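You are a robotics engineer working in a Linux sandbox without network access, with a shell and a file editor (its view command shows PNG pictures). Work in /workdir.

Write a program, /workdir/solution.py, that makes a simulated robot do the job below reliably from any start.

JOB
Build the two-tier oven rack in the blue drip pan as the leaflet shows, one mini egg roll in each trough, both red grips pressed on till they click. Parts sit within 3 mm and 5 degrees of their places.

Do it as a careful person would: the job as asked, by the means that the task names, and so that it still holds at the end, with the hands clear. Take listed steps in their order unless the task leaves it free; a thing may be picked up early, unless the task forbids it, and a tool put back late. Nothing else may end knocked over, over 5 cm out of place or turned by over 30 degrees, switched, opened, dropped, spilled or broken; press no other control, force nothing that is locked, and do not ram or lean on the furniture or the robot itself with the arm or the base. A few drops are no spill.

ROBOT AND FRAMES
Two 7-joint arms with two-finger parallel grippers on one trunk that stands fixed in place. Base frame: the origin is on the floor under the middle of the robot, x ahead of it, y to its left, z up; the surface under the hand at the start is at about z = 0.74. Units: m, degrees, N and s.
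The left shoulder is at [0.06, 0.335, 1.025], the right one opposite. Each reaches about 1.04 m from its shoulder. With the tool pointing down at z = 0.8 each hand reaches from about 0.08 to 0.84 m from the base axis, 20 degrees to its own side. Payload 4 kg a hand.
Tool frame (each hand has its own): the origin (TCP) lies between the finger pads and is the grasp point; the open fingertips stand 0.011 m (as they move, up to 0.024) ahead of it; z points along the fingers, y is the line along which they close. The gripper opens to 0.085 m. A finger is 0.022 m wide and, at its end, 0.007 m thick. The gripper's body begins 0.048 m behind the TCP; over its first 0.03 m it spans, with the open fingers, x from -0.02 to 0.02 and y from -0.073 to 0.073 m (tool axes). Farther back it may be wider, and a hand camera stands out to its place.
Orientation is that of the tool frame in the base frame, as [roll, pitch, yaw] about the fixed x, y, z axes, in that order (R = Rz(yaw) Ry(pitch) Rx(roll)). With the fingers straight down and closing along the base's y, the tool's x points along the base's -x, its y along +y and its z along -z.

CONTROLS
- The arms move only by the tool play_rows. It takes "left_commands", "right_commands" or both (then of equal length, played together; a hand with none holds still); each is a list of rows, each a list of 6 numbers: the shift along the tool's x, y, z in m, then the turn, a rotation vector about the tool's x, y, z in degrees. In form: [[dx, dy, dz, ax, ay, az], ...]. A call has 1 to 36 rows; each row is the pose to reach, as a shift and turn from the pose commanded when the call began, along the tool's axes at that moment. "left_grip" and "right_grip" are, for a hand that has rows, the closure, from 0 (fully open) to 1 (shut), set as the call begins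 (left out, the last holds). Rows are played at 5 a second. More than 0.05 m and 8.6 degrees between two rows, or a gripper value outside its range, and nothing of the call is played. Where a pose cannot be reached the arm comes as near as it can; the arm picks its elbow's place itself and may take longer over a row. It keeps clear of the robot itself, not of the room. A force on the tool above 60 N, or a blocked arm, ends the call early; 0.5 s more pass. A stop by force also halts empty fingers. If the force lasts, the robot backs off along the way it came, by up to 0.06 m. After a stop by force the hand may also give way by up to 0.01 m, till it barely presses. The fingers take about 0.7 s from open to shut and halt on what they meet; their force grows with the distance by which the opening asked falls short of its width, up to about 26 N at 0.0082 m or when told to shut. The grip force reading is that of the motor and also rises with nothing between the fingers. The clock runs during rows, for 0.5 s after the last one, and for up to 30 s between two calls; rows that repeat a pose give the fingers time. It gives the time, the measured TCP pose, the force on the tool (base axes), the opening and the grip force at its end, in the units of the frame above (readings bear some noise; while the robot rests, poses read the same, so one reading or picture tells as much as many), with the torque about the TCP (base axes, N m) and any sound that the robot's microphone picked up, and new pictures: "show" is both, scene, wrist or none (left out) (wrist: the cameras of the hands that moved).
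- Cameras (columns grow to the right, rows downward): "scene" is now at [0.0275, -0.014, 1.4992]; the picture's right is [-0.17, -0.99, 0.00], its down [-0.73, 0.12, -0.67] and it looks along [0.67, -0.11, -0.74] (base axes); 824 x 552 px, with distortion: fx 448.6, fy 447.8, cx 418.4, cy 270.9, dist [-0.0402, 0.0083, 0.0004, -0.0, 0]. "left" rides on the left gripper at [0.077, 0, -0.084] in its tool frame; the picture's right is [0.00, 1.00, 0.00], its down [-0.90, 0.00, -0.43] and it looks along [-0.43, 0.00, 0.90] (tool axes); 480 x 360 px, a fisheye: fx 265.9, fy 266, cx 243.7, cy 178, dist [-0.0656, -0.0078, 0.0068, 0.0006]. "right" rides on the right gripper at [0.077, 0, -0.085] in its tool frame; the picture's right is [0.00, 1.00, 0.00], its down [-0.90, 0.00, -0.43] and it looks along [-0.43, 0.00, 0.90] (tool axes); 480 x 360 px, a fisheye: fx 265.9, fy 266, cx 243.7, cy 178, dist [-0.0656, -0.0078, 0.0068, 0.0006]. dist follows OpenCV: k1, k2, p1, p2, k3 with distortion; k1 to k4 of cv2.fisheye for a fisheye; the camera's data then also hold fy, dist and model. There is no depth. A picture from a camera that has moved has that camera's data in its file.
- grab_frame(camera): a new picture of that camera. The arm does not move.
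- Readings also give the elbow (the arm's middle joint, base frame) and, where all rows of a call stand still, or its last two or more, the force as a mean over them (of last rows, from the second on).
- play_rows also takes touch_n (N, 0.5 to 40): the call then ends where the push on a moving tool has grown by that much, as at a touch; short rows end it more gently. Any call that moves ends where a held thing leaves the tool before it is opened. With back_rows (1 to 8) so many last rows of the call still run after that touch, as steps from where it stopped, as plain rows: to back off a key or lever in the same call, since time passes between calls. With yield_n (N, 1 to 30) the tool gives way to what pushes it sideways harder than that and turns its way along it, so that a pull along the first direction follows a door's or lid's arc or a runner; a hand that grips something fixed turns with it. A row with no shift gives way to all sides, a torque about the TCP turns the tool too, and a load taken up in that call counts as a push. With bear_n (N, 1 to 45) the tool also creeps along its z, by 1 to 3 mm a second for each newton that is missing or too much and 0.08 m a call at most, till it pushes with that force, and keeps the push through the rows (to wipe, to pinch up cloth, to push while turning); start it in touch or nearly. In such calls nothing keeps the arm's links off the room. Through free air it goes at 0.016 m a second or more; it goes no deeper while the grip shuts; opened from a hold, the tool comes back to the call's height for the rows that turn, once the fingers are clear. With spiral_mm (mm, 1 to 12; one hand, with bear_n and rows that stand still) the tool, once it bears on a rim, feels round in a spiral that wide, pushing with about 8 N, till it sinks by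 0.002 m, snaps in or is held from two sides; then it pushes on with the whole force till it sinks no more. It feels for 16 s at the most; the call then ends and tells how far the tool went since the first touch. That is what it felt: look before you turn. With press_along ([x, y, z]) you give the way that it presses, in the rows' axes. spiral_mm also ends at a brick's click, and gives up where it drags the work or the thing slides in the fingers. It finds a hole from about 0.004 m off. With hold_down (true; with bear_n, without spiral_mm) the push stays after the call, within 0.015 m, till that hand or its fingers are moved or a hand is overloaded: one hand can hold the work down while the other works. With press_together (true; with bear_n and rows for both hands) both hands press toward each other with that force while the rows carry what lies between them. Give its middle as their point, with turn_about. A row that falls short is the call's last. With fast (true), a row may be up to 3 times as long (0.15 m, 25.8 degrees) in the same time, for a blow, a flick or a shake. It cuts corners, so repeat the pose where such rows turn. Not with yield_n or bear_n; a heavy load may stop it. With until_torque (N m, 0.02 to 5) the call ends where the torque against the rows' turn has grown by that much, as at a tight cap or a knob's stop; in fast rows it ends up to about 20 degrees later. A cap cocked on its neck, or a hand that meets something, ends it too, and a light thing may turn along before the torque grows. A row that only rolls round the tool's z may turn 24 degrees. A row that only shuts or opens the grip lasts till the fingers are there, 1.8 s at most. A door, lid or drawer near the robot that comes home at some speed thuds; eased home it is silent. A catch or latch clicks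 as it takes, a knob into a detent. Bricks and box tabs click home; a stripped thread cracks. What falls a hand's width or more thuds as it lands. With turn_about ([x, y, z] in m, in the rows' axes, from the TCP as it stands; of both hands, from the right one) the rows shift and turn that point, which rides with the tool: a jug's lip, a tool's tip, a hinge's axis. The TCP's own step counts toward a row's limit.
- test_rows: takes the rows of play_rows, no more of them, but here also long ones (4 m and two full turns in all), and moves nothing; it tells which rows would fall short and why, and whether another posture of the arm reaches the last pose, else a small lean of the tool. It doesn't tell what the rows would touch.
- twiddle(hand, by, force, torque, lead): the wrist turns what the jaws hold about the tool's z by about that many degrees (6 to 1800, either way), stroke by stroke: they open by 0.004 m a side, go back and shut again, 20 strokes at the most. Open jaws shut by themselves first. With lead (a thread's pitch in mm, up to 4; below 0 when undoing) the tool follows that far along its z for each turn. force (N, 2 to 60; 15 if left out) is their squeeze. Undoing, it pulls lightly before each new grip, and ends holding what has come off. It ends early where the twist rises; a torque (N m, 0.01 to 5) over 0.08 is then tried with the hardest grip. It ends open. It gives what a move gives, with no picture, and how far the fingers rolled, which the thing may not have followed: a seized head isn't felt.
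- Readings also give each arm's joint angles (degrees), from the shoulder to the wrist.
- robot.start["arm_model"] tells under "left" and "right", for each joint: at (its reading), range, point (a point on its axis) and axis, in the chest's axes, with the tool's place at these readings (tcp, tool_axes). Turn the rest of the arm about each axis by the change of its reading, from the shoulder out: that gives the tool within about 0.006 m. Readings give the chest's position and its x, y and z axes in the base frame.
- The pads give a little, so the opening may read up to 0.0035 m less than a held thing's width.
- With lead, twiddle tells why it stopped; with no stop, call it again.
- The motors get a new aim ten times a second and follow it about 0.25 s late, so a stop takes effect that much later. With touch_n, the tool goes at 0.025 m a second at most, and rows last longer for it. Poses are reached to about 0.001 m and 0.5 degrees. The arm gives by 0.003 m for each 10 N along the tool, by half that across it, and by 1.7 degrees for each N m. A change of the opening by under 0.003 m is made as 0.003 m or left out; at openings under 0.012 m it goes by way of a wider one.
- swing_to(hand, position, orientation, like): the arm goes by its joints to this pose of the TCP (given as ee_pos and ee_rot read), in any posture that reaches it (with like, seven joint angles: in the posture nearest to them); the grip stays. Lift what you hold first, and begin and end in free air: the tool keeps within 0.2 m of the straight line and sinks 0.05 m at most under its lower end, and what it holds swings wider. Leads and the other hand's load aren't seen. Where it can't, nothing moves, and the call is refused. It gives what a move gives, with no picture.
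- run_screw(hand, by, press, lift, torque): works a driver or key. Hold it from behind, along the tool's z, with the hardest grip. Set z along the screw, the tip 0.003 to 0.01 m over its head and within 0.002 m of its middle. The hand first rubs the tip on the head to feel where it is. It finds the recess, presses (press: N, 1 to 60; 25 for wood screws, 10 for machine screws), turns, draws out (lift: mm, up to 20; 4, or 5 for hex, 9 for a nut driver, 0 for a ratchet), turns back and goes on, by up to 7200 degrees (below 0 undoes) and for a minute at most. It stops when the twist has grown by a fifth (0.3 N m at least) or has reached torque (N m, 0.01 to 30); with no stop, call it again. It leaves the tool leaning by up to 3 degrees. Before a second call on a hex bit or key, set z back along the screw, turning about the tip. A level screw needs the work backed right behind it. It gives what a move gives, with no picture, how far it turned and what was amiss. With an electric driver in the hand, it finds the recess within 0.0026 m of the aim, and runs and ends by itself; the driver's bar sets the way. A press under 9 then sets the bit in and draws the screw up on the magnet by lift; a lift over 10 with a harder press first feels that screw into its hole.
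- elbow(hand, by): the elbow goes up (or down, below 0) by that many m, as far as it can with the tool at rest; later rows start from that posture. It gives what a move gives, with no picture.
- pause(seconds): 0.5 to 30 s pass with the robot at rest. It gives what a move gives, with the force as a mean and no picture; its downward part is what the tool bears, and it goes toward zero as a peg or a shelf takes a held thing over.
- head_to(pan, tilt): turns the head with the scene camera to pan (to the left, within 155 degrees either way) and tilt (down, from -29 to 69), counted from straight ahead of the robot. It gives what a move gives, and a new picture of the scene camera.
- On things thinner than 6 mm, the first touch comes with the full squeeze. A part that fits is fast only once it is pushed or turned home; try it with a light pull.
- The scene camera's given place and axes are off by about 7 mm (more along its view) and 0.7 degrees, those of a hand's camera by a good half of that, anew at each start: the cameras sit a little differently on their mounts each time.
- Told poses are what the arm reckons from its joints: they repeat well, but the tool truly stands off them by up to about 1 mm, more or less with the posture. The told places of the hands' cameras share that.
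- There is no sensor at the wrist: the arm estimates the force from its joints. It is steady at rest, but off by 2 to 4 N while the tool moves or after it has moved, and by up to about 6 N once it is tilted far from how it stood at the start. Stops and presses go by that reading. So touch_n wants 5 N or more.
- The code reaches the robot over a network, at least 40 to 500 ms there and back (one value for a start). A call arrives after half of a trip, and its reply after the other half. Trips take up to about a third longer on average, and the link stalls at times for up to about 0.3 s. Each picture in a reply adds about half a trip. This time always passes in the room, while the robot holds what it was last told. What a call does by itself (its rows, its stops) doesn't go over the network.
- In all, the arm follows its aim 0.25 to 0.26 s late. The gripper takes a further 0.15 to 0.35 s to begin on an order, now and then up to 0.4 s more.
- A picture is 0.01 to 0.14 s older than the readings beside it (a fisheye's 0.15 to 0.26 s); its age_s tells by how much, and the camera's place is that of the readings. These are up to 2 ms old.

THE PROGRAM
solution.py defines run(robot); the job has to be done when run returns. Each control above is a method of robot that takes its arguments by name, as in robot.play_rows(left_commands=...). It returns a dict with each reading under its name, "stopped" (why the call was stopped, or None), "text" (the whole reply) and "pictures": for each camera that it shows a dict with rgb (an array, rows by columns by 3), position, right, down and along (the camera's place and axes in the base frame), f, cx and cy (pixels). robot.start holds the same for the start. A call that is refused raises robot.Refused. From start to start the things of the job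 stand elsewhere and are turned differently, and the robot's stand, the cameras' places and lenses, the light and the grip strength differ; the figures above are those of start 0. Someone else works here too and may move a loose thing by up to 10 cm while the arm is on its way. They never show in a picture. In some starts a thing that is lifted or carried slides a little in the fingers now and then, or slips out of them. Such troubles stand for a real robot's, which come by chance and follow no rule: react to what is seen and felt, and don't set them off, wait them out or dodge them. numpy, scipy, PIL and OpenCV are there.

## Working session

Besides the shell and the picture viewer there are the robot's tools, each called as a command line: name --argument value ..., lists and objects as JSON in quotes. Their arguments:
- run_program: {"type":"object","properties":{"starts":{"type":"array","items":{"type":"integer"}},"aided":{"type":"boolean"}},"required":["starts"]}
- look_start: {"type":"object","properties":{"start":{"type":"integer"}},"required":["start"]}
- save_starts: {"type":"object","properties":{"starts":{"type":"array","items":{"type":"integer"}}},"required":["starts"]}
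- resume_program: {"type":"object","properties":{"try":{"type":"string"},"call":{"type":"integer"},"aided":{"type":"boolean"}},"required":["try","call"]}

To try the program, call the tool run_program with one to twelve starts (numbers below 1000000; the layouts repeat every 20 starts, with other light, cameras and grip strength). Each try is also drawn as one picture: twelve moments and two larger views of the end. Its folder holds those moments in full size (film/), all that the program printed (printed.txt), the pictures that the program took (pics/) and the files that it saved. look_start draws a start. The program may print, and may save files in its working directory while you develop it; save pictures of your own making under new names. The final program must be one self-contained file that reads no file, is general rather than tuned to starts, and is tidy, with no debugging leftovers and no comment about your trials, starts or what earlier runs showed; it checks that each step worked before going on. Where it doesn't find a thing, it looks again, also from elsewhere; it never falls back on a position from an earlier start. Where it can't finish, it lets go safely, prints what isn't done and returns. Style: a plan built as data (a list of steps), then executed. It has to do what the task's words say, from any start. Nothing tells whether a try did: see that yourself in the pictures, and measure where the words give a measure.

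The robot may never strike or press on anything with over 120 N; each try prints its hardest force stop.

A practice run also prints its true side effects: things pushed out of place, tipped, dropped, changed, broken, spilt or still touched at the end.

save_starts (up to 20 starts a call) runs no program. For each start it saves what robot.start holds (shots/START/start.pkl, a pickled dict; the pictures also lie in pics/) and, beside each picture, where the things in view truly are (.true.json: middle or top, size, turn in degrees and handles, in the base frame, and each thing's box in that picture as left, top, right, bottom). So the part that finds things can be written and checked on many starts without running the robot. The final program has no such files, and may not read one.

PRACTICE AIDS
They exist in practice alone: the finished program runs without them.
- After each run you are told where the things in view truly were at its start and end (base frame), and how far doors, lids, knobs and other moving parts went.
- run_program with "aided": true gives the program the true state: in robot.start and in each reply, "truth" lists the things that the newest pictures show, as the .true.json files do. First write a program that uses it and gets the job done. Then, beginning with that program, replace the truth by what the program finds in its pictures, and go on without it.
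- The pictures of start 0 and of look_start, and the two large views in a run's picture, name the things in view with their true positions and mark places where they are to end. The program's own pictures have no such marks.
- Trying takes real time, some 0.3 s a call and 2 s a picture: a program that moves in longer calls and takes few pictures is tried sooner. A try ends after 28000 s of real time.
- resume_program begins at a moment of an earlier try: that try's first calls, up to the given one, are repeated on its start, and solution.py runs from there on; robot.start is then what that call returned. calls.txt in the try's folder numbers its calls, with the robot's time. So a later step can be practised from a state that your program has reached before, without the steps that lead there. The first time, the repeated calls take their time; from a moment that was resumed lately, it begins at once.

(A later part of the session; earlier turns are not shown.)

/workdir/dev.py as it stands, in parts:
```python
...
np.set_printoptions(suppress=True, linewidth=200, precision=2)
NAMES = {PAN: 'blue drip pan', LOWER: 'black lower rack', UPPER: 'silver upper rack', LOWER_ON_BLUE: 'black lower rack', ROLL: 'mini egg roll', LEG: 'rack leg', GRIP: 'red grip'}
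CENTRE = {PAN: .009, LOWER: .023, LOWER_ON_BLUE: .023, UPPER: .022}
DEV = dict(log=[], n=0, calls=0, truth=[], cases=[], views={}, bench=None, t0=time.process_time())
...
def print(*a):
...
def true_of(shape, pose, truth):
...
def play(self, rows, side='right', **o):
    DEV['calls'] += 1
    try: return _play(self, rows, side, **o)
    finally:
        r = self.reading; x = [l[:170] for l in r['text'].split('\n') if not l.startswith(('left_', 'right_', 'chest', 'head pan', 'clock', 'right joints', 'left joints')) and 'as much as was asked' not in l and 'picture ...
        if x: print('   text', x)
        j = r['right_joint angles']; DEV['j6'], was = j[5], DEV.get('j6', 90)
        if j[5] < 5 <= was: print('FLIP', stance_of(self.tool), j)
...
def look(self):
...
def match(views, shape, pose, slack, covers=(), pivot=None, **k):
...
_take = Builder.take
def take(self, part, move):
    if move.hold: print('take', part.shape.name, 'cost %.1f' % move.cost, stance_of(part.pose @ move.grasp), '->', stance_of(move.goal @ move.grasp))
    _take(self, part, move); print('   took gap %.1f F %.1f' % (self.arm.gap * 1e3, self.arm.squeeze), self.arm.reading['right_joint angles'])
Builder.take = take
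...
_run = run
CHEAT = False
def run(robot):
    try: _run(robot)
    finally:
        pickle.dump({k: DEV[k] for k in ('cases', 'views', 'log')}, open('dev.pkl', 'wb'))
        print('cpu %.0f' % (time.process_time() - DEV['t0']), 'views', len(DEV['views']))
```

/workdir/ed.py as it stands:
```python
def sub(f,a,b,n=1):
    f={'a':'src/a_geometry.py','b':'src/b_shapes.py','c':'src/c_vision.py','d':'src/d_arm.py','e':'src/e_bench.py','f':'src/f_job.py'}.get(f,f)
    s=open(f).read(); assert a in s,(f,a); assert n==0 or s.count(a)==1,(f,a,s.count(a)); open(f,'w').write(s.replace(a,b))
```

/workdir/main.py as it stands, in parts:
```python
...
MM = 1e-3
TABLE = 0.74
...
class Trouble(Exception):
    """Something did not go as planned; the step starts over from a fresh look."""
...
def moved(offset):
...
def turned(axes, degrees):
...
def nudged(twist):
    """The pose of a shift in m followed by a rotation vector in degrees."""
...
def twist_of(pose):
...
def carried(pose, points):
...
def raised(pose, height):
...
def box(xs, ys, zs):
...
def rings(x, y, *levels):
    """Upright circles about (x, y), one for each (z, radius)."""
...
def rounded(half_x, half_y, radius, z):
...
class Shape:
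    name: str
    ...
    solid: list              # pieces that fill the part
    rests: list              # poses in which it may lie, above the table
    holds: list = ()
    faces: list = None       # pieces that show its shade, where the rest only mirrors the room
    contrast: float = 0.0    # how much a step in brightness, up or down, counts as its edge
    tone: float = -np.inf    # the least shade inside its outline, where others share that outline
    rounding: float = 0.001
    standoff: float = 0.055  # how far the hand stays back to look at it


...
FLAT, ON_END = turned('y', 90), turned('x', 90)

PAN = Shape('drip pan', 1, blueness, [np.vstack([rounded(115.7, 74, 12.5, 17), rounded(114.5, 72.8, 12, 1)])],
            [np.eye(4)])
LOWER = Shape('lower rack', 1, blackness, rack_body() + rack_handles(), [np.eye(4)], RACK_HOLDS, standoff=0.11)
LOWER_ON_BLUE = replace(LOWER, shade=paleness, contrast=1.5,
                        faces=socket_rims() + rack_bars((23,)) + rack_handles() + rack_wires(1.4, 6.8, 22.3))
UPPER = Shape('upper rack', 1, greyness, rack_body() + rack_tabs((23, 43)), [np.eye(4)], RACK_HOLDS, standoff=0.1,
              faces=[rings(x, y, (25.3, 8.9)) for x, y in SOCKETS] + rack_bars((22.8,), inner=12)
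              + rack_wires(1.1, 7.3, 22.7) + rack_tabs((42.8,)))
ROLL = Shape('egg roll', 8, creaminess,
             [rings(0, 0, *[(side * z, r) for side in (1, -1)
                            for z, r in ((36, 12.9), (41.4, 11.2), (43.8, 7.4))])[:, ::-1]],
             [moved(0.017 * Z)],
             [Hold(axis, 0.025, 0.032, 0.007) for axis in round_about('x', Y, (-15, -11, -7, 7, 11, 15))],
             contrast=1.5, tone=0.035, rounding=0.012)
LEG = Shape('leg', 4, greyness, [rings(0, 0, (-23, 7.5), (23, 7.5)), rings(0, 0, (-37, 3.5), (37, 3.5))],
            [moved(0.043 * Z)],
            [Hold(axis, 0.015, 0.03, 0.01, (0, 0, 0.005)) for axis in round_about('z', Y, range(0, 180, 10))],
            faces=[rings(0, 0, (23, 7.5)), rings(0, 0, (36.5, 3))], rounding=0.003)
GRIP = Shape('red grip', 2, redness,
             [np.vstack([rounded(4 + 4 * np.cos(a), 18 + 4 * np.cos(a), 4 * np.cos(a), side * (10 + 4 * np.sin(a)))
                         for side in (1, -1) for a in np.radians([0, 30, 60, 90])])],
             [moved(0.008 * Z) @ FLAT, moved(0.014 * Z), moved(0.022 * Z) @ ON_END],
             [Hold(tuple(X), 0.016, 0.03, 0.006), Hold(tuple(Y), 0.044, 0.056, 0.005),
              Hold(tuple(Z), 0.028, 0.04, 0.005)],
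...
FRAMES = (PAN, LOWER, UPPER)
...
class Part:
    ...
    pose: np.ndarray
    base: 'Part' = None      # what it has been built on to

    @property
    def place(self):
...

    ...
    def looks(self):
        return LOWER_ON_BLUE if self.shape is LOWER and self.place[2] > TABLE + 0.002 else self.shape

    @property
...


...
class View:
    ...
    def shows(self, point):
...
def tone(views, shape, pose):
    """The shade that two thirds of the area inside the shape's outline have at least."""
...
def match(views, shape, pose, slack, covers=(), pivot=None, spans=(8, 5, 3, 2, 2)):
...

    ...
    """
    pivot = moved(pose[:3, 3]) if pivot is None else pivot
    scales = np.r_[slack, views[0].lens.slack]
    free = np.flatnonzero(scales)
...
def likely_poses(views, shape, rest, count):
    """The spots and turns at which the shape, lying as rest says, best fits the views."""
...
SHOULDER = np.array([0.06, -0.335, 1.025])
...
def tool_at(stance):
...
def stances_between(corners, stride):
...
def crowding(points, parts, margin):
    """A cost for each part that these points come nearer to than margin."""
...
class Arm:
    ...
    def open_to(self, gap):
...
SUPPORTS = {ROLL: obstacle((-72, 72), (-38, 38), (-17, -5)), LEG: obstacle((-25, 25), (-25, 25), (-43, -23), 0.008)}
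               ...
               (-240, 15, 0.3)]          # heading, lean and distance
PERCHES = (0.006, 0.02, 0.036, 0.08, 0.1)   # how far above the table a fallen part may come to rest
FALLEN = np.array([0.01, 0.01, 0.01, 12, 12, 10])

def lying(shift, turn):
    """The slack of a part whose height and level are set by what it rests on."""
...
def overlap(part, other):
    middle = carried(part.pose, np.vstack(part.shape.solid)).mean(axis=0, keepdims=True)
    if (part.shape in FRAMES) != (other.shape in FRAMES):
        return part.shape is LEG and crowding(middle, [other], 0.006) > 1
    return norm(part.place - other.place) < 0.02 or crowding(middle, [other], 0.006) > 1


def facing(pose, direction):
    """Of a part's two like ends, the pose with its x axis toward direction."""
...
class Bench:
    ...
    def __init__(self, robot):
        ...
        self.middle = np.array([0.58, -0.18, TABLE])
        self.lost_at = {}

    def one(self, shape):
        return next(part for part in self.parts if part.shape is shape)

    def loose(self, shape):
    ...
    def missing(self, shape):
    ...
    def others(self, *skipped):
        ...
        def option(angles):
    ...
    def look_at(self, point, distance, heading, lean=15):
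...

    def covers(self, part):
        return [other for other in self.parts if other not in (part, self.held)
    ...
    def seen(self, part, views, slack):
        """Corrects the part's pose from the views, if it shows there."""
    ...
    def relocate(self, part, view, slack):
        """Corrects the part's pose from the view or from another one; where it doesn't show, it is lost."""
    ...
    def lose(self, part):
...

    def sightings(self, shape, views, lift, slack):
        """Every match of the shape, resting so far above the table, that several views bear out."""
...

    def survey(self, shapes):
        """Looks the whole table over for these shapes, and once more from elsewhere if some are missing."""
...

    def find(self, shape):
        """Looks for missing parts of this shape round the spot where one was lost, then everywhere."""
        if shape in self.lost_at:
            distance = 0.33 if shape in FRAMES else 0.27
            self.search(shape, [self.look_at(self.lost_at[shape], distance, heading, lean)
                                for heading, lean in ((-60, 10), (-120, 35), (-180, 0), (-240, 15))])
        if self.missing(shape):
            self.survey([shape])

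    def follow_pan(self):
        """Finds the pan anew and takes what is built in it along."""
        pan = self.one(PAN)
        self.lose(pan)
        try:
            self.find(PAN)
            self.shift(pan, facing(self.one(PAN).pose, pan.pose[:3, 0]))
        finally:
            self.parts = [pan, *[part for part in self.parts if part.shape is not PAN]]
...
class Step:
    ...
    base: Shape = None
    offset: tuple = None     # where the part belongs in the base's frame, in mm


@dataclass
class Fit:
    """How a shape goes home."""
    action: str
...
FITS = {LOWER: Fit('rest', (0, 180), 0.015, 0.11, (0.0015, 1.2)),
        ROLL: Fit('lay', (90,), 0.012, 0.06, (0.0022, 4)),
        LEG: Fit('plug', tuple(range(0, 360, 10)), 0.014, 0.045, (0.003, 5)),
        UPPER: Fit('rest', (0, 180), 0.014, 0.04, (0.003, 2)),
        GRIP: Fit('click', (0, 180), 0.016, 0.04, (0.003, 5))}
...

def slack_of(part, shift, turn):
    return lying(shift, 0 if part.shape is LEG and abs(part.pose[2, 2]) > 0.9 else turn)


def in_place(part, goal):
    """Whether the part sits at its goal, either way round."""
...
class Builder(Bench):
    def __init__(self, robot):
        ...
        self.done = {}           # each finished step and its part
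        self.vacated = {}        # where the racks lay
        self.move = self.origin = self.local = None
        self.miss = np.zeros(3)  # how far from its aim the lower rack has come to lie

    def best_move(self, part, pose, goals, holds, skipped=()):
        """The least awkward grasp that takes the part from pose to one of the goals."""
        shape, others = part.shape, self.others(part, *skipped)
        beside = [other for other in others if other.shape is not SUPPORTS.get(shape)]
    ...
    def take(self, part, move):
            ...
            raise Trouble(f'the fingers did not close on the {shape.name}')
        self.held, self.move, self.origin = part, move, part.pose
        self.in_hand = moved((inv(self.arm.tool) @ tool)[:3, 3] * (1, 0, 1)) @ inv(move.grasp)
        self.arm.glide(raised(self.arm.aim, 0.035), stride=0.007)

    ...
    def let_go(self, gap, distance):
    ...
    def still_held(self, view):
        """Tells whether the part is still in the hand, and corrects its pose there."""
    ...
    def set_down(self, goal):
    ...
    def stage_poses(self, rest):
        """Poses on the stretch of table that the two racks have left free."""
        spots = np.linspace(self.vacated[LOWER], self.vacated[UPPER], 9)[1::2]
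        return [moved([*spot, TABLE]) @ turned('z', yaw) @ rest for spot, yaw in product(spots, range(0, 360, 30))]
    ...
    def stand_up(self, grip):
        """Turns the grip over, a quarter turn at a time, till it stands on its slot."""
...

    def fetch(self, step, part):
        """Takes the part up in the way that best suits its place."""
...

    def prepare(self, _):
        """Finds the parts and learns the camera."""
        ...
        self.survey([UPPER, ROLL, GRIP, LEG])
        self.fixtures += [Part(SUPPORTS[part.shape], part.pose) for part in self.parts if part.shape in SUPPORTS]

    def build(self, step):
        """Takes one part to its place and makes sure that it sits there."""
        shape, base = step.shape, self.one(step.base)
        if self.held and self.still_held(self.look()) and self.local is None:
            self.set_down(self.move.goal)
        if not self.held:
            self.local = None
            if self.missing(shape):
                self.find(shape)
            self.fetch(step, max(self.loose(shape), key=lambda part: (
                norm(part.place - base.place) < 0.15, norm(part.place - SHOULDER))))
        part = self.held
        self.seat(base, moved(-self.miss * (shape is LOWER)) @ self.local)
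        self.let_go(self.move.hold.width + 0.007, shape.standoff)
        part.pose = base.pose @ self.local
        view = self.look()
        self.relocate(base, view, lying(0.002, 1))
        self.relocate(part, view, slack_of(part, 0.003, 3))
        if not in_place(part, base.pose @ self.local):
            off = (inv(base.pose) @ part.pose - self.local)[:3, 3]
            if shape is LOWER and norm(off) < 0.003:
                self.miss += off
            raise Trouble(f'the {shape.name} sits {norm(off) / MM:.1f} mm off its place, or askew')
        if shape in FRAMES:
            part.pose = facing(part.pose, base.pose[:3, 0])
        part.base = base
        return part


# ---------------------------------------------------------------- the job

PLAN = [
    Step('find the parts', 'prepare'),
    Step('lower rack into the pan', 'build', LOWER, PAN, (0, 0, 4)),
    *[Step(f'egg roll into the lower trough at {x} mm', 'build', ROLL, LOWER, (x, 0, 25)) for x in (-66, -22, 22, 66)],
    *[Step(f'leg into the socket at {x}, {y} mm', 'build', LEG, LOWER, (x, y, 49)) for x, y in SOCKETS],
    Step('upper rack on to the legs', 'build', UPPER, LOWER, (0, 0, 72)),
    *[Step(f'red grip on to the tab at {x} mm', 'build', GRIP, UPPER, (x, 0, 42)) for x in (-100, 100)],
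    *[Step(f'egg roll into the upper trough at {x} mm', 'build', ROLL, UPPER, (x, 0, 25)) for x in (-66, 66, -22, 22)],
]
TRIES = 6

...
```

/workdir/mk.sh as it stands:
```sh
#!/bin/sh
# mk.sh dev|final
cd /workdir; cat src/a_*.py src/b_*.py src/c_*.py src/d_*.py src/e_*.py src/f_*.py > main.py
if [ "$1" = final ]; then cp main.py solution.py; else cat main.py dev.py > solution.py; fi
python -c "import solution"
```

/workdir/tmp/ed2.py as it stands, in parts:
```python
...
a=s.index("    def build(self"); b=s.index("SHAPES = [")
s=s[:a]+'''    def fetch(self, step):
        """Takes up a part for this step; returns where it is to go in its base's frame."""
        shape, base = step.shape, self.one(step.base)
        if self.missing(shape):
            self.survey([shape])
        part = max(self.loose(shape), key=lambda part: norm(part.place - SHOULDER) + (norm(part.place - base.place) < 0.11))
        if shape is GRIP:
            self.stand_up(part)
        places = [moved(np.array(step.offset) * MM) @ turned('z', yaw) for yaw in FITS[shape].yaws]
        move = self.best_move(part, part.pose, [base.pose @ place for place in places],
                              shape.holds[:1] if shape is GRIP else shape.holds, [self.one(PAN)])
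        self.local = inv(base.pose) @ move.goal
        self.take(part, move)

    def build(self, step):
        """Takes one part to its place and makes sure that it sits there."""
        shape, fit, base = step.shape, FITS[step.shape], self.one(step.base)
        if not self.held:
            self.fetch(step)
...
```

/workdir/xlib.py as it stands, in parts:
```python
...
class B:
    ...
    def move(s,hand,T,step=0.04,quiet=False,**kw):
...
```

View /workdir/tmp/a.png

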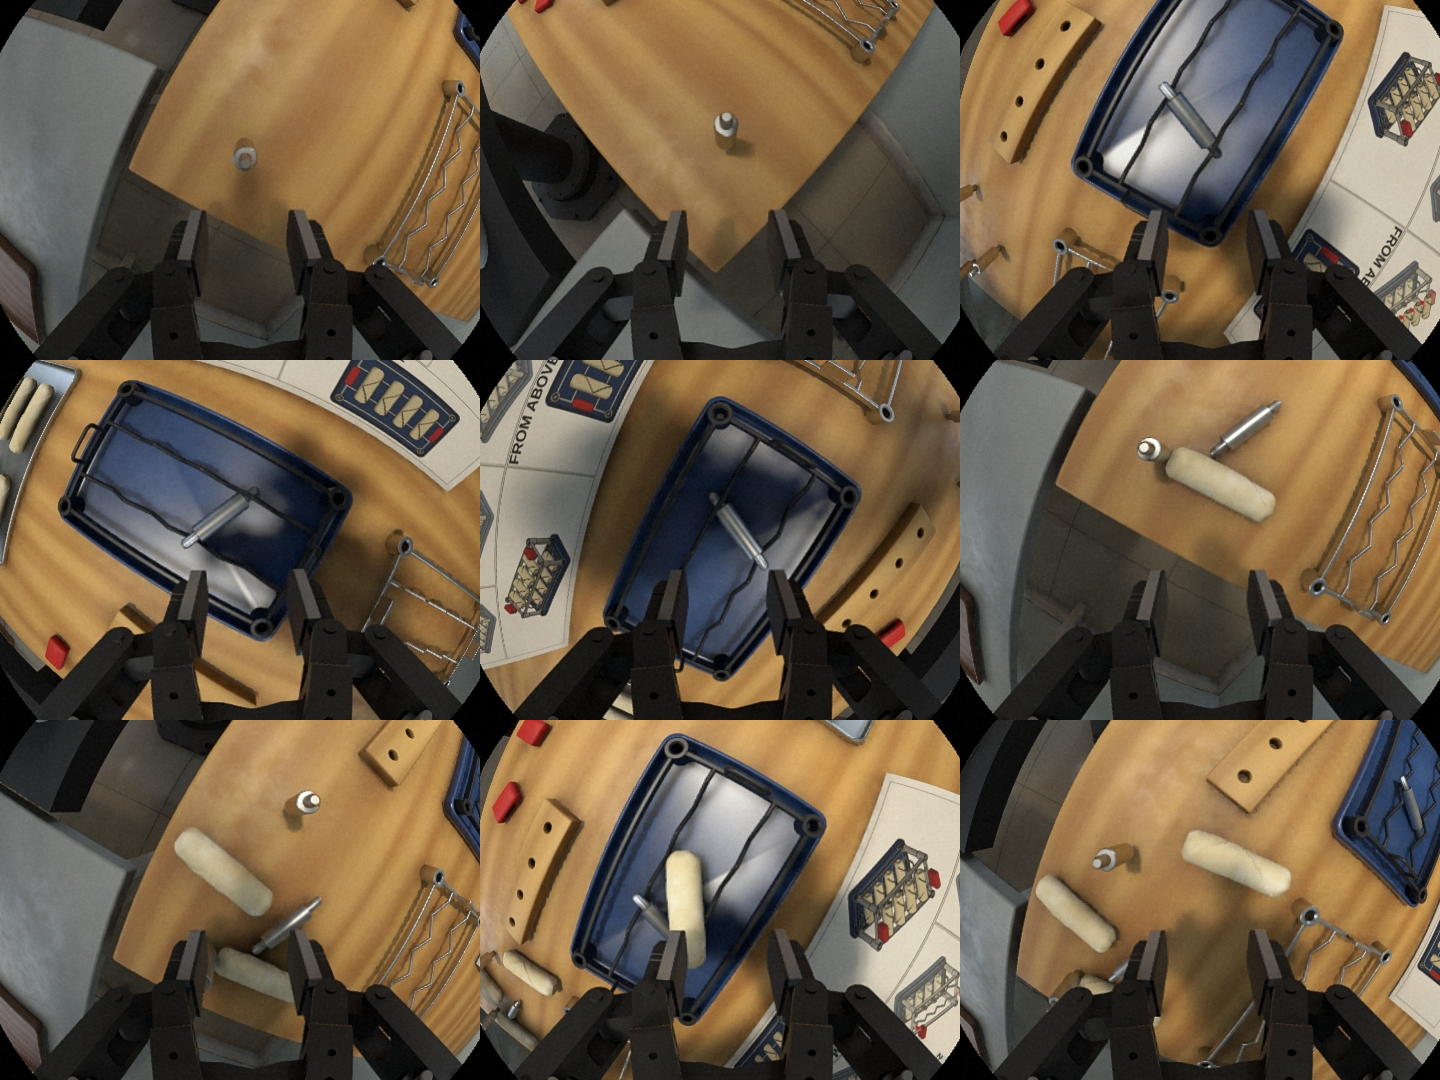

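```bash
cd /workdir; cat > tmp/e4.py <<'E'
from ed import sub
# shapes
sub('b', """    rests: list              # poses in which it may lie, above the table
    holds: list = ()
""", """    rests: list              # poses in which it may be laid out, above the table
    holds: list = ()
    falls: list = ()         # further poses in which it may lie after a fall
""")
sub('b', """    rounding: float = 0.001
    standoff""", """    turns: bool = True       # whether its outline shows how it is turned
    rounding: float = 0.001
    standoff""")
sub('b', """PAN = Shape('drip pan', 1, blueness, [np.vstack([rounded(115.7, 74, 12.5, 17), rounded(114.5, 72.8, 12, 1)])],
            [np.eye(4)])
""", """PAN = Shape('drip pan', 1, blueness,
            [box((-115, 115), (y - 1, y + 1), (0, 17)) for y in (-73, 73)]
            + [box((x - 1, x + 1), (-73, 73), (0, 17)) for x in (-115, 115)], [np.eye(4)],
            faces=[np.vstack([rounded(115.7, 74, 12.5, 17), rounded(114.5, 72.8, 12, 1)])])
""")
sub('b', """            faces=[rings(0, 0, (23, 7.5)), rings(0, 0, (36.5, 3))], rounding=0.003)
""", """            falls=[moved(0.008 * Z) @ FLAT], faces=[rings(0, 0, (23, 7.5)), rings(0, 0, (36.5, 3))],
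            turns=False, rounding=0.003)
LEG_LYING = replace(LEG, shade=paleness, contrast=1.0, faces=None, turns=True)
""")
sub('b', """        return LOWER_ON_BLUE if self.shape is LOWER and self.place[2] > TABLE + 0.002 else self.shape
""", """        if self.shape is LEG and abs(self.pose[2, 2]) < 0.8:
            return LEG_LYING
        return LOWER_ON_BLUE if self.shape is LOWER and self.place[2] > TABLE + 0.002 else self.shape
""")
sub('c', "scales = np.r_[slack, views[0].lens.slack]", "scales = np.r_[slack[:3], slack[3:] * shape.turns, views[0].lens.slack]")
# bench
sub('e', """PERCHES = (0.006, 0.02, 0.036, 0.08, 0.1)   # how far above the table a fallen part may come to rest
""", """ALL_ROUND = [(-60, 10), (-120, 35), (-180, 0), (-240, 15)]   # heading and lean
PERCHES = (-0.002, 0.01, 0.022, 0.036, 0.08, 0.1)            # how far above its rest a fallen part may lie
""")
sub('e', """    middle = carried(part.pose, np.vstack(part.shape.solid)).mean(axis=0, keepdims=True)
    if (part.shape in FRAMES) != (other.shape in FRAMES):
        return part.shape is LEG and crowding(middle, [other], 0.006) > 1
    return norm(part.place - other.place) < 0.02 or crowding(middle, [other], 0.006) > 1
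""", """    \"\"\"Whether the part would take up room that the other one has.\"\"\"
    middle = carried(part.pose, np.vstack(part.shape.solid)).mean(axis=0, keepdims=True)
    if PAN in (part.shape, other.shape):
        return False
    if part.shape in FRAMES and other.shape in FRAMES:
        return norm(part.place - other.place) < 0.02
    if part.shape in FRAMES or other.shape in FRAMES and part.looks is not LEG:
        return False
    return norm(part.place - other.place) < 0.014 or crowding(middle, [other], 0.006) > 1
""")
sub('e', """        self.lost_at = {}

    def one(self, shape):
        return next(part for part in self.parts if part.shape is shape)
""", """        self.as_laid_out = True
        self.lost_at = {}
        self.mirages = []        # where a part seemed to be but did not show from close by

    def one(self, shape):
        return next(part for part in self.parts if part.shape is shape)
""")
sub('e', """    def covers(self, part):""", """    def look_round(self, point, distance):
        return [self.look_at(point, distance, heading, lean) for heading, lean in ALL_ROUND]

    def covers(self, part):""")
s=open('src/e_bench.py').read()
a=s.index("    def sightings("); b=s.index("    def survey(")
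s=s[:a]+'''    def vacant(self, part):
        return not any(overlap(part, other) for other in self.others(*self.fixtures))

    def sightings(self, shape, views):
        """Every match of the shape that several views bear out."""
        rests, lifts, slack = shape.rests, (0,), lying(0.01, 10)
        if not self.as_laid_out and shape is not PAN:
            rests, lifts, slack = [*rests, *shape.falls], PERCHES, FALLEN
        for rest, lift in product(rests, lifts):
            start = Part(shape, raised(rest, TABLE + lift))
            for pose in likely_poses(views, start.looks, start.pose, 3 * shape.count + 2):
                part = Part(shape, pose)
                if not self.vacant(part):
                    continue
                found = match(views, part.looks, pose, slack, [other for other in self.covers(part) if other.base])
                if found.share > 0.75 and found.witnesses > 1 and tone(views, part.looks, found.pose) > shape.tone:
                    yield found

    def search(self, shape, views):
        """Drops the loose parts of this shape that the views belie, and adds those that they show."""
        def merit(found):
            return found.share - 0.2 * sum(norm(found.pose[:3, 3] - spot) < 0.015 for spot in self.mirages)

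        for part in self.loose(shape):
            if sum(view.shows(part.place) for view in views) > 1 and not self.seen(part, views, lying(0.002, 2)):
                self.parts.remove(part)
        if self.missing(shape):
            for found in sorted(self.sightings(shape, views), key=merit, reverse=True):
                part = Part(shape, facing(found.pose, -Y) if shape in FRAMES else found.pose)
                if self.missing(shape) and self.vacant(part):
                    self.parts.append(part)

'''+s[b:]
a=s.index("    def find("); b=s.index("    def follow_pan(")
s=s[:a]+'''    def find(self, shape):
        """Looks for missing parts round the spot where one was lost, then everywhere; measures them from close by."""
        known = self.loose(shape)
        if shape in self.lost_at:
            self.search(shape, self.look_round(self.lost_at[shape], 0.33 if shape in FRAMES else 0.27))
        if self.missing(shape):
            self.survey([shape])
        for part in self.loose(shape):
            if part in known:
                continue
            views = self.look_round(part.place, 0.23 if shape in FRAMES else 0.17)
            if not self.seen(part, views, lying(0.01, 10) if shape is PAN else FALLEN):
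                self.parts.remove(part)
                self.mirages.append(part.place)
                raise Trouble(f'what seemed to be the {shape.name} is not')

'''+s[b:]
open('src/e_bench.py','w').write(s)
# job
sub('f', """def slack_of(part, shift, turn):
    return lying(shift, 0 if part.shape is LEG and abs(part.pose[2, 2]) > 0.9 else turn)


""", "")
sub('f', "slack_of(part, ", "lying(", 0)
sub('f', """    def best_move(self, part, pose, goals, holds, skipped=()):""", """    def best_move(self, part, pose, goals, holds):""")
sub('f', "self.others(part, *skipped)", "self.others(part)")
sub('f', """        self.vacated = {}        # where the racks lay
""", """        self.vacated = None      # where the racks lay
""")
sub('f', "np.linspace(self.vacated[LOWER], self.vacated[UPPER], 9)", "np.linspace(*self.vacated, 9)")
s=open('src/f_job.py').read()
a=s.index("    def fetch("); b=s.index("    def prepare(")
s=s[:a]+'''    def fetch(self, step):
        """Takes up a part for this step, first of all one that lies in the way, in the grasp that suits its place."""
        shape, base = step.shape, self.one(step.base)
        self.local = None
        if self.missing(shape):
            self.find(shape)
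        part = max(self.loose(shape), key=lambda part: (
            norm(part.place - base.place) < 0.12, -part.snags, norm(part.place - SHOULDER)))
        part.snags += 1
        if shape is GRIP:
            self.stand_up(part)
        goals = [base.pose @ step.local @ turned('z', yaw) for yaw in FITS[shape].yaws]
        poses = [part.pose, part.pose @ turned('x', 180)] if part.looks is LEG_LYING else [part.pose]
        moves = [self.best_move(part, pose, goals, shape.holds[:1] if shape is GRIP else shape.holds) for pose in poses]
        part.pose, move = min(zip(poses, moves), key=lambda option: option[1].cost)
        self.take(part, move, base)

'''+s[b:]
a=s.index("    def build("); b=s.index("# ---------------------------------------------------------------- the job")
s=s[:a]+'''    def build(self, step):
        """Takes one part to its place and makes sure that it sits there."""
        shape, base = step.shape, self.one(step.base)
        if self.held and self.still_held(self.look()) and self.local is None:
            self.set_down(self.move.goal)
        if not self.held:
            self.fetch(step)
        part = self.held
        self.seat(base, moved(-self.miss * (shape is LOWER)) @ self.local)
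        self.let_go(self.move.hold.width + 0.007, shape.standoff)
        part.pose = base.pose @ self.local
        if shape is not GRIP:    # a grip has told by its click
            self.check(part, base)
        if shape in FRAMES:
            part.pose = facing(part.pose, base.pose[:3, 0])
        part.base = base
        return part

    def check(self, part, base):
        view = self.look()
        self.relocate(base, view, lying(0.002, 1))
        self.relocate(part, view, lying(0.003, 3))
        if not in_place(part, base.pose @ self.local):
            off = (inv(base.pose) @ part.pose - self.local)[:3, 3]
            if part.shape is LOWER and norm(off) < 0.003:
                self.miss += off
            raise Trouble(f'the {part.shape.name} sits {norm(off) / MM:.1f} mm off its place, or askew')

    def inspect(self, step):
        """Looks a tier over; a roll or leg that no view shows in its place has its step done again."""
        base = self.one(step.base)
        doubts = {done: part for done, part in self.done.items()
                  if done.base is step.base and done.shape in (ROLL, LEG)}
        for heading in (-90, -170, -250):
            view = self.look_at(base.place + 0.02 * Z, 0.2, heading, 5)
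            self.relocate(base, view, lying(0.002, 1))
            for done, part in list(doubts.items()):
                part.pose = goal = base.pose @ done.local @ turned('z', FITS[part.shape].yaws[0])
                if self.seen(part, [view], lying(0.003, 3)) and in_place(part, goal):
                    del doubts[done]
            if not doubts:
                return
        for done, part in doubts.items():
            del self.done[done]
            self.lose(part)
        raise Trouble('out of place: ' + '; '.join(done.words for done in doubts))


'''+s[b:]
open('src/f_job.py','w').write(s)
sub('f', """    offset: tuple = None     # where the part belongs in the base's frame, in mm
""", """    offset: tuple = None     # where the part belongs in the base's frame, in mm

    @property
    def local(self):
        return moved(np.array(self.offset) * MM)
""")
sub('f', """    def take(self, part, move):
        \"\"\"Has a last look at the part, grasps it and lifts it clear.\"\"\"""", """    def take(self, part, move, base=None):
        \"\"\"Has a last look at the part, grasps it and lifts it clear; base is what it is to be built on.\"\"\"""")
sub('f', """        self.held, self.move, self.origin = part, move, part.pose
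""", """        self.held, self.move, self.origin = part, move, part.pose
        self.local = inv(base.pose) @ move.goal if base else None
""")
sub('f', """        self.local = None
        if self.missing(shape):
            self.find(shape)
        part = max""", """        if self.missing(shape):
            self.find(shape)
        part = max""")
sub('f', """        self.fixtures += [Part(SUPPORTS[part.shape], part.pose) for part in self.parts if part.shape in SUPPORTS]
""", """        self.fixtures += [Part(SUPPORTS[part.shape], part.pose) for part in self.parts if part.shape in SUPPORTS]
        self.vacated = [self.one(rack).place[:2] for rack in (LOWER, UPPER)]
        self.as_laid_out = False
""")
sub('f', """    Step('upper rack on to the legs',""", """    Step('check the lower tier', 'inspect', base=LOWER),
    Step('upper rack on to the legs',""")
sub('f', """for x in (-66, 66, -22, 22)],
""", """for x in (-66, 66, -22, 22)],
    Step('check the upper tier', 'inspect', base=UPPER),
""")
sub('b', """    base: 'Part' = None      # what it has been built on to
""", """    base: 'Part' = None      # what it has been built on to
    snags: int = 0           # how often it has been tried
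""")
sub('dev.py', "def take(self, part, move):", "def take(self, part, move, base=None):")
sub('dev.py', "_take(self, part, move);", "_take(self, part, move, base);")
sub('dev.py', "LEG: 'rack leg',", "LEG: 'rack leg', LEG_LYING: 'rack leg',")
sub('off.py', "LEG: 'rack leg',", "LEG: 'rack leg', LEG_LYING: 'rack leg',")
sub('dev.py', """    finally:
        pickle""", """    finally:
        try: verdict()
        except Exception as e: print('no verdict', repr(e))
        pickle""")
sub('dev.py', """CHEAT = False
""", """CHEAT = False
def verdict():
    T = DEV['bench'].arm.robot.head_to(pan=-12, tilt=48)['truth']
    def frame(shape, ref=None):
        t = next(t for t in T if t['name'] == NAMES[shape]); p = moved(np.array(t['centre']) - Z * CENTRE[shape]) @ turned('z', t['yaw'])
        return p if ref is None else facing(p, ref[:3, 0])
    P = frame(PAN); F = {PAN: P, LOWER: frame(LOWER, P), UPPER: frame(UPPER, P)}; up = {PAN: 0, LOWER: 4, UPPER: 76}; out = {}
    for s in PLAN:
        if s.shape is None: continue
        for k, goal in enumerate((F[s.base] @ s.local, raised(P, up[s.base] * MM) @ s.local)):
            goal = goal @ turned('z', FITS[s.shape].yaws[0]) @ turned('z', 90 * (s.shape is GRIP)); e = true_of(s.shape, goal, T)
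            if e is None and s.shape is GRIP: continue
            o = out.setdefault(s.shape.name, [0, 0, 0]); o[k] = max(o[k], norm(e[0]) if e else 99); o[2] = max(o[2], abs(e[1]) if e else 99)
    print('VERDICT', 'ok' if max(max(o[:2]) for o in out.values()) < 3 else 'CHECK', *['%s %.1f/%.1f/%d' % (k, *o) for k, o in out.items()])
""")
E
./py.sh tmp/e4.py && ./mk.sh dev; cat > inj.py <<'E'


# ================================================================ FAULT INJECTION
import random
RNG = random.Random(int(SEED))
_seat = Builder.seat
COUNT = Counter()
def seat(self, base, local):
    shape = self.held.shape; COUNT[shape] += 1; arm = self.arm
    kind = FAULTS.get((shape.name, COUNT[shape]))
    if kind == 'slide':
        tw = np.array([RNG.uniform(-6, 6) * MM, 0, RNG.uniform(-4, 4) * MM, 0, RNG.uniform(-10, 10), 0]); p = moved(.016 * Z)
        self.in_hand = p @ nudged(tw) @ inv(p) @ self.in_hand; print('INJECT slide', shape.name, tw * [1e3, 1e3, 1e3, 1, 1, 1])
    elif kind is not None:
        frac = RNG.uniform(*kind); _follow = Arm.follow
        def follow(arm, corners, stride=.04, **o):
            Arm.follow = _follow
            S = stances_between([arm.stance, *corners], stride); k = max(1, int(frac * len(S)))
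            rows = [twist_of(inv(arm.aim) @ tool_at(s)) for s in S[:k]]
            for j in range(0, k, 12):
                arm.play([twist_of(inv(arm.aim) @ tool_at(s)) for s in S[j:min(j + 12, k)]])
            gap = arm.gap; kick = nudged([RNG.uniform(-.006, .006), 0, 0, RNG.uniform(-3, 3), RNG.uniform(-6, 6), RNG.uniform(-3, 3)])
            arm.play([twist_of(kick)]); arm.open_to(gap + .012); arm.play(np.zeros((4, 6)))
            if shape is not ROLL and frac < .97: arm.open_to(0)
            print('INJECT drop', shape.name, '%.2f' % frac, (arm.tool @ self.in_hand)[:3, 3] * 1e3, 'from base', ((arm.tool @ self.in_hand)[:3, 3] - base.place) * 1e3)
            raise Trouble('injected drop')
        Arm.follow = follow
    return _seat(self, base, local)
Builder.seat = seat
E
cat > mki.sh <<'E'
#!/bin/sh
# mki.sh seed "faults dict"
cd /workdir; ./mk.sh dev; (cat main.py dev.py; echo "SEED = $1"; echo "FAULTS = $2"; sed 's/^RNG = .*/RNG = random.Random()/' inj.py) > solution.py; python -c "import solution"
E
chmod +x mki.sh; ./mki.sh 1 "{('lower rack',1):(.3,.95),('egg roll',2):(.2,.9),('leg',2):(.2,.9),('upper rack',1):(.3,.95),('red grip',1):(.2,.9),('egg roll',7):(.2,.9)}"
```

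```text
(no output)
```

run_program --starts '[15,16,17]' --aided true

```text
start 15: the program ran to its end; ended at 893 s after 387 calls; force stops 0; side effects: none; picture: runs/035_start15/film.png
truly, at the start (base frame, m): blue drip pan middle [0.557, -0.148, 0.749], turned -91.0 degrees; black lower rack middle [0.413, -0.496, 0.763], turned 105.0 degrees; silver upper rack middle [0.595, -0.435, 0.762], turned -90.0 degrees; rack leg middle [0.416, -0.183, 0.783], turned -83.0 degrees; rack leg middle [0.421, -0.223, 0.783], turned -83.0 degrees; rack leg middle [0.426, -0.263, 0.783], turned -83.0 degrees; rack leg middle [0.431, -0.302, 0.783], turned -83.0 degrees; mini egg roll middle [0.441, 0.195, 0.757], turned 13.0 degrees; mini egg roll middle [0.452, 0.144, 0.757], turned 13.0 degrees; mini egg roll middle [0.464, 0.093, 0.757], turned 13.0 degrees; mini egg roll middle [0.476, 0.042, 0.757], turned 13.0 degrees; mini egg roll middle [0.558, 0.221, 0.757], turned 13.0 degrees; mini egg roll middle [0.569, 0.171, 0.757], turned 13.0 degrees; mini egg roll middle [0.581, 0.12, 0.757], turned 13.0 degrees; mini egg roll middle [0.593, 0.069, 0.757], turned 13.0 degrees; red grip middle [0.356, -0.089, 0.748], turned -12.0 degrees
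truly, at the end (base frame, m): blue drip pan middle [0.557, -0.148, 0.749], turned -91.0 degrees; black lower rack middle [0.559, -0.15, 0.767], turned 88.0 degrees; silver upper rack middle [0.559, -0.15, 0.838], turned -92.0 degrees; rack leg middle [0.613, -0.251, 0.793], turned -85.0 degrees; rack leg middle [0.619, -0.051, 0.793], turned 95.0 degrees; rack leg middle [0.504, -0.048, 0.793], turned -25.0 degrees; rack leg middle [0.498, -0.248, 0.793], turned -85.0 degrees; mini egg roll middle [0.441, 0.195, 0.757], turned 13.0 degrees; mini egg roll middle [0.452, 0.144, 0.757], turned 13.0 degrees; mini egg roll middle [0.464, 0.093, 0.757], turned 13.0 degrees; mini egg roll middle [0.476, 0.042, 0.757], turned 13.0 degrees; mini egg roll middle [0.561, -0.083, 0.769], turned -2.0 degrees; mini egg roll middle [0.56, -0.127, 0.769], turned -2.0 degrees; mini egg roll middle [0.558, -0.171, 0.769], turned -2.0 degrees; mini egg roll middle [0.557, -0.215, 0.769], turned -2.0 degrees; red grip middle [0.508, -0.159, 0.781], turned 165.0 degrees
[52]    text ['heard: thud']
[54] INJECT drop lower rack 0.35 [ 441.96 -418.6   853.73] from base [-115.31 -270.24  113.73]
[54] lower rack into the pan: injected drop
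[55] SLID lower rack (-6.4 -2.6 105.6|-0.5 t4) in tool [   7.39   -3.45 -105.55]
[111] INJECT drop egg roll 0.86 [ 560.35 -127.21  829.29] from base [ 2.27 21.76 85.29]
[111] egg roll into the lower trough at -22 mm: injected drop
[112] SLID egg roll (-0.7 -1.2 60.3|2.2 t11) in tool [  7.75  -5.25 -59.57]
[199] INJECT drop leg 0.77 [621.28 -52.92 837.92] from base [63.39 95.65 93.92]
[199] leg into the socket at -100, 58 mm: injected drop
[200] SLID leg (8.3 -64.9 90.9|0.0 t90) in tool [-68.57 -24.17 -85.22]
[229] SLID leg (1.6 -1.0 -3.7|0.0 t2) in tool [-2.21 -0.69  3.43]
[282] INJECT drop upper rack 0.86 [ 558.31 -154.68  855.47] from base [ -0.07  -4.94 111.47]
[282] upper rack on to the legs: injected drop
[283] SLID upper rack (0.5 1.3 25.4|0.3 t0) in tool [ -0.97   0.33 -25.39]
[357] INJECT drop red grip 0.72 [ 526.33 -156.57  898.82] from base [-32.29  -6.93  82.82]
[357] red grip on to the tab at -100 mm: injected drop
[377] red grip on to the tab at -100 mm: the red grip cannot be reached
[379] red grip on to the tab at -100 mm: the red grip cannot be reached
[381] red grip on to the tab at -100 mm: the red grip cannot be reached
[383] red grip on to the tab at -100 mm: the red grip cannot be reached
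[385] red grip on to the tab at -100 mm: the red grip cannot be reached
[386] not done: red grip on to the tab at -100 mm; red grip on to the tab at 100 mm; egg roll into the upper trough at -66 mm; egg roll into the upper trough at 66 mm; egg roll into the upper trough at -22 mm; egg roll into the upper trough at 22 mm; check the upper tier
[386] VERDICT CHECK lower rack 2.8/2.8/1 egg roll 72.0/72.1/0 leg 1.8/3.4/0 upper rack 0.0/2.8/1
[386] cpu 127 views 129

start 16: the program ran to its end; ended at 1717 s after 525 calls; force stops 0; side effects: none; picture: runs/035_start16/film.png
truly, at the start (base frame, m): blue drip pan middle [0.501, -0.231, 0.749], turned -94.0 degrees; black lower rack middle [0.353, -0.519, 0.763], turned -88.0 degrees; silver upper rack middle [0.594, -0.537, 0.762], turned -2.0 degrees; rack leg middle [0.38, -0.15, 0.783], turned -90.0 degrees; rack leg middle [0.38, -0.19, 0.783], turned -90.0 degrees; rack leg middle [0.38, -0.23, 0.783], turned -90.0 degrees; rack leg middle [0.38, -0.27, 0.783], turned -90.0 degrees; mini egg roll middle [0.384, 0.163, 0.757], turned -12.0 degrees; mini egg roll middle [0.373, 0.113, 0.757], turned -12.0 degrees; mini egg roll middle [0.361, 0.062, 0.757], turned -12.0 degrees; mini egg roll middle [0.35, 0.011, 0.757], turned -12.0 degrees; mini egg roll middle [0.501, 0.138, 0.757], turned -12.0 degrees; mini egg roll middle [0.49, 0.087, 0.757], turned -12.0 degrees; mini egg roll middle [0.478, 0.036, 0.757], turned -12.0 degrees; mini egg roll middle [0.467, -0.015, 0.757], turned -12.0 degrees; red grip middle [0.307, -0.252, 0.748], turned 4.0 degrees
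truly, at the end (base frame, m): blue drip pan middle [0.501, -0.227, 0.749], turned -94.0 degrees; black lower rack middle [0.504, -0.226, 0.767], turned -94.0 degrees; silver upper rack middle [0.594, -0.537, 0.762], turned -2.0 degrees; rack leg middle [0.555, -0.33, 0.793], turned -39.0 degrees; rack leg middle [0.515, -0.138, 0.76], turned -79.0 degrees; rack leg middle [0.568, -0.13, 0.793], turned -93.0 degrees; rack leg middle [0.454, -0.122, 0.793], turned -34.0 degrees; mini egg roll middle [0.505, -0.204, 0.769], turned 176.0 degrees; mini egg roll middle [0.373, 0.113, 0.757], turned -12.0 degrees; mini egg roll middle [0.361, 0.062, 0.757], turned -12.0 degrees; mini egg roll middle [0.35, 0.011, 0.757], turned -12.0 degrees; mini egg roll middle [0.508, -0.16, 0.769], turned 176.0 degrees; mini egg roll middle [0.504, -0.248, 0.769], turned -4.0 degrees; mini egg roll middle [0.5, -0.292, 0.769], turned 176.0 degrees; mini egg roll middle [0.467, -0.015, 0.757], turned -13.0 degrees; red grip middle [0.307, -0.252, 0.748], turned 4.0 degrees
[46] lower rack into the pan: the arm did not get there
[60] INJECT drop lower rack 0.45 [ 403.08 -425.68  854.18] from base [ -97.67 -194.57  114.18]
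[60] lower rack into the pan: injected drop
[61] SLID lower rack (-1.6 -0.3 111.1|0.1 t1) in tool [  -1.92    1.88 -111.03]
[120] INJECT drop egg roll 0.27 [494.05  13.87 828.76] from base [ -7.37 243.66  84.76]
[120] egg roll into the lower trough at -22 mm: injected drop
[121] SLID egg roll (16.0 -23.1 71.8|-40.2 t0) in tool [-30.23  -3.23 -70.83]
[212] INJECT drop leg 0.61 [ 498.64 -157.31  838.33] from base [-4.23 73.12 94.33]
[212] leg into the socket at -100, 58 mm: injected drop
[213] SLID leg (-14.4 -13.3 77.3|0.0 t68) in tool [-10.96 -11.98 -78.1 ]
[249] leg into the socket at -100, 58 mm: the fingers did not close on the leg
[256] leg into the socket at -100, 58 mm: the fingers did not close on the leg
[260] leg into the socket at -100, 58 mm: the leg has moved
[265] leg into the socket at -100, 58 mm: the leg is not where it was
[309]    text ['the right tool went since the first touch: [-0.0005, 0.0033, -0.014]', 'stopped in row 3 (right hand): it sank and bears again, or is held from two sides; the commanded pose is now the measured one']
[354] SLID leg (-1.0 0.5 0.5|0.0 t10) in tool [ 1.15 -0.04 -0.29]
[401] leg into the socket at 100, -58 mm: what seemed to be the leg is not
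[433] leg into the socket at 100, -58 mm: found no leg
[463] leg into the socket at 100, -58 mm: found no leg
[483] leg into the socket at 100, -58 mm: what seemed to be the leg is not
[501] leg into the socket at 100, -58 mm: what seemed to be the leg is not
[522] leg into the socket at 100, -58 mm: what seemed to be the leg is not
[524] not done: leg into the socket at 100, -58 mm; check the lower tier; upper rack on to the legs; red grip on to the tab at -100 mm; red grip on to the tab at 100 mm; egg roll into the upper trough at -66 mm; egg roll into the upper trough at 66 mm; egg roll into the upper trough at -22 mm; egg roll into the upper trough at 22 mm; check the upper tier
[524] VERDICT CHECK lower rack 3.2/3.2/0 egg roll 294.6/72.1/88 leg 116.1/119.1/0 upper rack 332.6/332.5/88
[524] cpu 674 views 203

start 17: the program ran to its end; ended at 617 s after 216 calls; force stops 0; side effects: none; picture: runs/035_start17/film.png
truly, at the start (base frame, m): blue drip pan middle [0.518, -0.182, 0.749], turned -77.0 degrees; black lower rack middle [0.349, -0.464, 0.763], turned 96.0 degrees; silver upper rack middle [0.641, -0.488, 0.762], turned 167.0 degrees; rack leg middle [0.374, -0.106, 0.783], turned -86.0 degrees; rack leg middle [0.376, -0.146, 0.783], turned -86.0 degrees; rack leg middle [0.379, -0.186, 0.783], turned -86.0 degrees; rack leg middle [0.381, -0.226, 0.783], turned -86.0 degrees; mini egg roll middle [0.433, 0.178, 0.757], turned -5.0 degrees; mini egg roll middle [0.429, 0.126, 0.757], turned -5.0 degrees; mini egg roll middle [0.424, 0.074, 0.757], turned -5.0 degrees; mini egg roll middle [0.419, 0.022, 0.757], turned -5.0 degrees; mini egg roll middle [0.553, 0.167, 0.757], turned -5.0 degrees; mini egg roll middle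 [0.548, 0.115, 0.757], turned -5.0 degrees; mini egg roll middle [0.543, 0.063, 0.757], turned -5.0 degrees; mini egg roll middle [0.539, 0.012, 0.757], turned -5.0 degrees; red grip middle [0.287, 0.097, 0.748], turned -147.0 degrees
truly, at the end (base frame, m): blue drip pan middle [0.518, -0.182, 0.749], turned -77.0 degrees; black lower rack middle [0.517, -0.182, 0.767], turned 103.0 degrees; silver upper rack middle [0.641, -0.488, 0.762], turned 167.0 degrees; rack leg middle [0.374, -0.106, 0.783], turned -86.0 degrees; rack leg middle [0.376, -0.146, 0.783], turned -86.0 degrees; rack leg middle [0.379, -0.186, 0.783], turned -86.0 degrees; rack leg middle [0.381, -0.226, 0.783], turned -86.0 degrees; mini egg roll middle [0.433, 0.178, 0.757], turned -5.0 degrees; mini egg roll middle [0.429, 0.126, 0.757], turned -5.0 degrees; mini egg roll middle [0.424, 0.074, 0.757], turned -5.0 degrees; mini egg roll middle [0.419, 0.022, 0.757], turned -5.0 degrees; mini egg roll middle [0.503, -0.118, 0.769], turned -167.0 degrees; mini egg roll middle [0.484, -0.045, 0.753], turned -6.0 degrees; mini egg roll middle [0.544, 0.064, 0.757], turned -5.0 degrees; mini egg roll middle [0.541, 0.038, 0.757], turned -5.0 degrees; red grip middle [0.287, 0.097, 0.748], turned -147.0 degrees
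[54] INJECT drop lower rack 0.57 [ 443.26 -308.68  853.37] from base [ -75.28 -126.09  113.37]
[54] lower rack into the pan: injected drop
[55] SLID lower rack (9.8 -6.4 102.3|2.9 t5) in tool [  13.35    6.52 -101.94]
[112] INJECT drop egg roll 0.43 [533.34  -9.99 828.52] from base [ 15.9  172.88  84.52]
[112] egg roll into the lower trough at -22 mm: injected drop
[113] SLID egg roll (-7.7 -48.0 71.5|-71.8 t112) in tool [-50.2  -21.43 -67.06]
[139] egg roll into the lower trough at -22 mm: what seemed to be the egg roll is not
[157] egg roll into the lower trough at -22 mm: what seemed to be the egg roll is not
[176] egg roll into the lower trough at -22 mm: what seemed to be the egg roll is not
[194] egg roll into the lower trough at -22 mm: what seemed to be the egg roll is not
[213] egg roll into the lower trough at -22 mm: what seemed to be the egg roll is not
[215] not done: egg roll into the lower trough at -22 mm; egg roll into the lower trough at 22 mm; egg roll into the lower trough at 66 mm; leg into the socket at 100, 58 mm; leg into the socket at -100, 58 mm; leg into the socket at -100, -58 mm; leg into the socket at 100, -58 mm; check the lower tier; upper rack on to the legs; red grip on to the tab at -100 mm; red grip on to the tab at 100 mm; egg roll into the upper trough at -66 mm; egg roll into the upper trough at 66 mm; egg roll into the upper trough at -22 mm; egg roll into the upper trough at 22 mm; check the upper tier
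[215] VERDICT CHECK lower rack 1.0/1.0/0 egg roll 434.8/150.1/64 leg 219.0/220.0/0 upper rack 338.8/338.4/64
[215] cpu 126 views 85
```

```bash
cd /workdir; L() { awk -v a=$2 -v b=$3 '{n=substr($1,2,length($1)-2)+0} n>=a&&n<=b' runs/$1/log.txt | cut -c1-${4:-170}; }; declare -f L > L.sh; L 035_start15 54 90; echo; L 035_start16 40 52 200; echo; L 035_start17 112 140
```

```text
[54] INJECT drop lower rack 0.35 [ 441.96 -418.6   853.73] from base [-115.31 -270.24  113.73]
[54] lower rack into the pan: injected drop
[55] SLID lower rack (-6.4 -2.6 105.6|-0.5 t4) in tool [   7.39   -3.45 -105.55]
[55]    load lower rack (-6.4 -2.6 105.6|-0.5 t4) gap 0.0 F 21.0
[63] search lower rack 1 missing 0
[72] take lower rack cost 0.0 [  0.45  -0.42   0.78  -0.48   2.34 -78.51] -> [  0.56  -0.15   0.77  -2.93   0.08 -91.59]
[74]    fit lower rack  0.96/1 moved 0.2 0.0 (-0.3 -0.3 -0.1|-0.7 t4)
[76]    fit lower rack  0.87/1 moved 0.1 0.0 (-0.2 -0.4 -0.1|-0.7 t4)
[76]    unmoved True
[79]    took gap 54.0 F 24.9 [-54.4, 60.7, -74.7, 110.5, 64.6, 69.2, 54.7]
[81]    load lower rack (-0.2 0.2 -0.2|-0.3 t0) gap 54.0 F 24.8
[81]    fit lower rack held 0.85/1 moved 0.4 0.3 (-0.4 0.1 0.2|-0.2 t0)
[81]    fit drip pan  1.00/1 moved 0.3 0.1 (0.3 -0.6 0.0|-0.7 t0)
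[83]    lowered short 0.3 [0.9, -0.9, 1.7] [-8.5, 65.9, -61.5, 85.3, 62.5, 69.3, 23.3]
[86]    fit drip pan  1.00/1 moved 0.5 0.1 (0.3 -0.2 0.0|-0.7 t0)
[86]    fit lower rack  0.93/1 moved 1.1 0.1 (0.3 0.0 0.0|0.2 t0)
[86] done: lower rack into the pan
[86] take egg roll cost 1.2 [   0.56    0.22    0.77    8.98   -8.24 -167.81] -> [   0.56   -0.09    0.79    6.61  -10.24 -182.44]
[89]    fit egg roll  0.98/1 moved 0.5 0.1 (-0.4 0.1 -0.0|-0.3 t0)

[41] search upper rack 1 missing 0
[41] search egg roll 8 missing 0
[41] search red grip 2 missing 0 [ 332.98 -353.18  748.  ]
[41] search leg 4 missing 0
[41] done: find the parts
[41] take lower rack cost 0.0 [  0.35  -0.52   0.77   5.     0.2  -87.72] -> [  0.5   -0.23   0.77   4.98  -0.42 -94.81]
[43]    fit lower rack  0.97/1 moved 0.7 0.1 (0.2 -0.3 0.0|0.2 t0)
[44]    text ['right hand out of reach, approached as far as the arm can: row 1 (row 1: joint 1, 7 at its end (1 is at the shoulder); short by 0.029 m and 0.0 degrees)']
[45]    text ['right hand out of reach, approached as far as the arm can: row 1 (row 1: joint 1, 7 at its end (1 is at the shoulder); short by 0.023 m and 1.0 degrees)']
[46]    text ['right hand out of reach, approached as far as the arm can: row 1 (row 1: joint 1, 7 at its end (1 is at the shoulder); short by 0.02 m and 1.0 degrees)']
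[46] lower rack into the pan: the arm did not get there
[48]    swung [-19.6, 18.4, -31.8, 92.4, 9.9, 71.9, 46.1]
[48] take lower rack cost 0.0 [  0.35  -0.52   0.77   5.     0.19 -87.79] -> [  0.5   -0.23   0.77   4.98  -0.42 -94.81]
[50]    fit lower rack  0.97/1 moved 0.2 0.0 (0.1 -0.2 0.0|0.2 t0)
[52]    fit lower rack  0.96/1 moved 0.2 0.0 (-0.0 -0.0 0.0|0.3 t0)
[52]    unmoved True

[112] INJECT drop egg roll 0.43 [533.34  -9.99 828.52] from base [ 15.9  172.88  84.52]
[112] egg roll into the lower trough at -22 mm: injected drop
[113] SLID egg roll (-7.7 -48.0 71.5|-71.8 t112) in tool [-50.2  -21.43 -67.06]
[113]    load egg roll (-7.7 -48.0 71.5|-71.8 t112) gap 37.2 F 0.1
[121] search egg roll 7 missing 0 (9.2 -13.5 19.1|7.3 t0)
[139] egg roll into the lower trough at -22 mm: what seemed to be the egg roll is not
```

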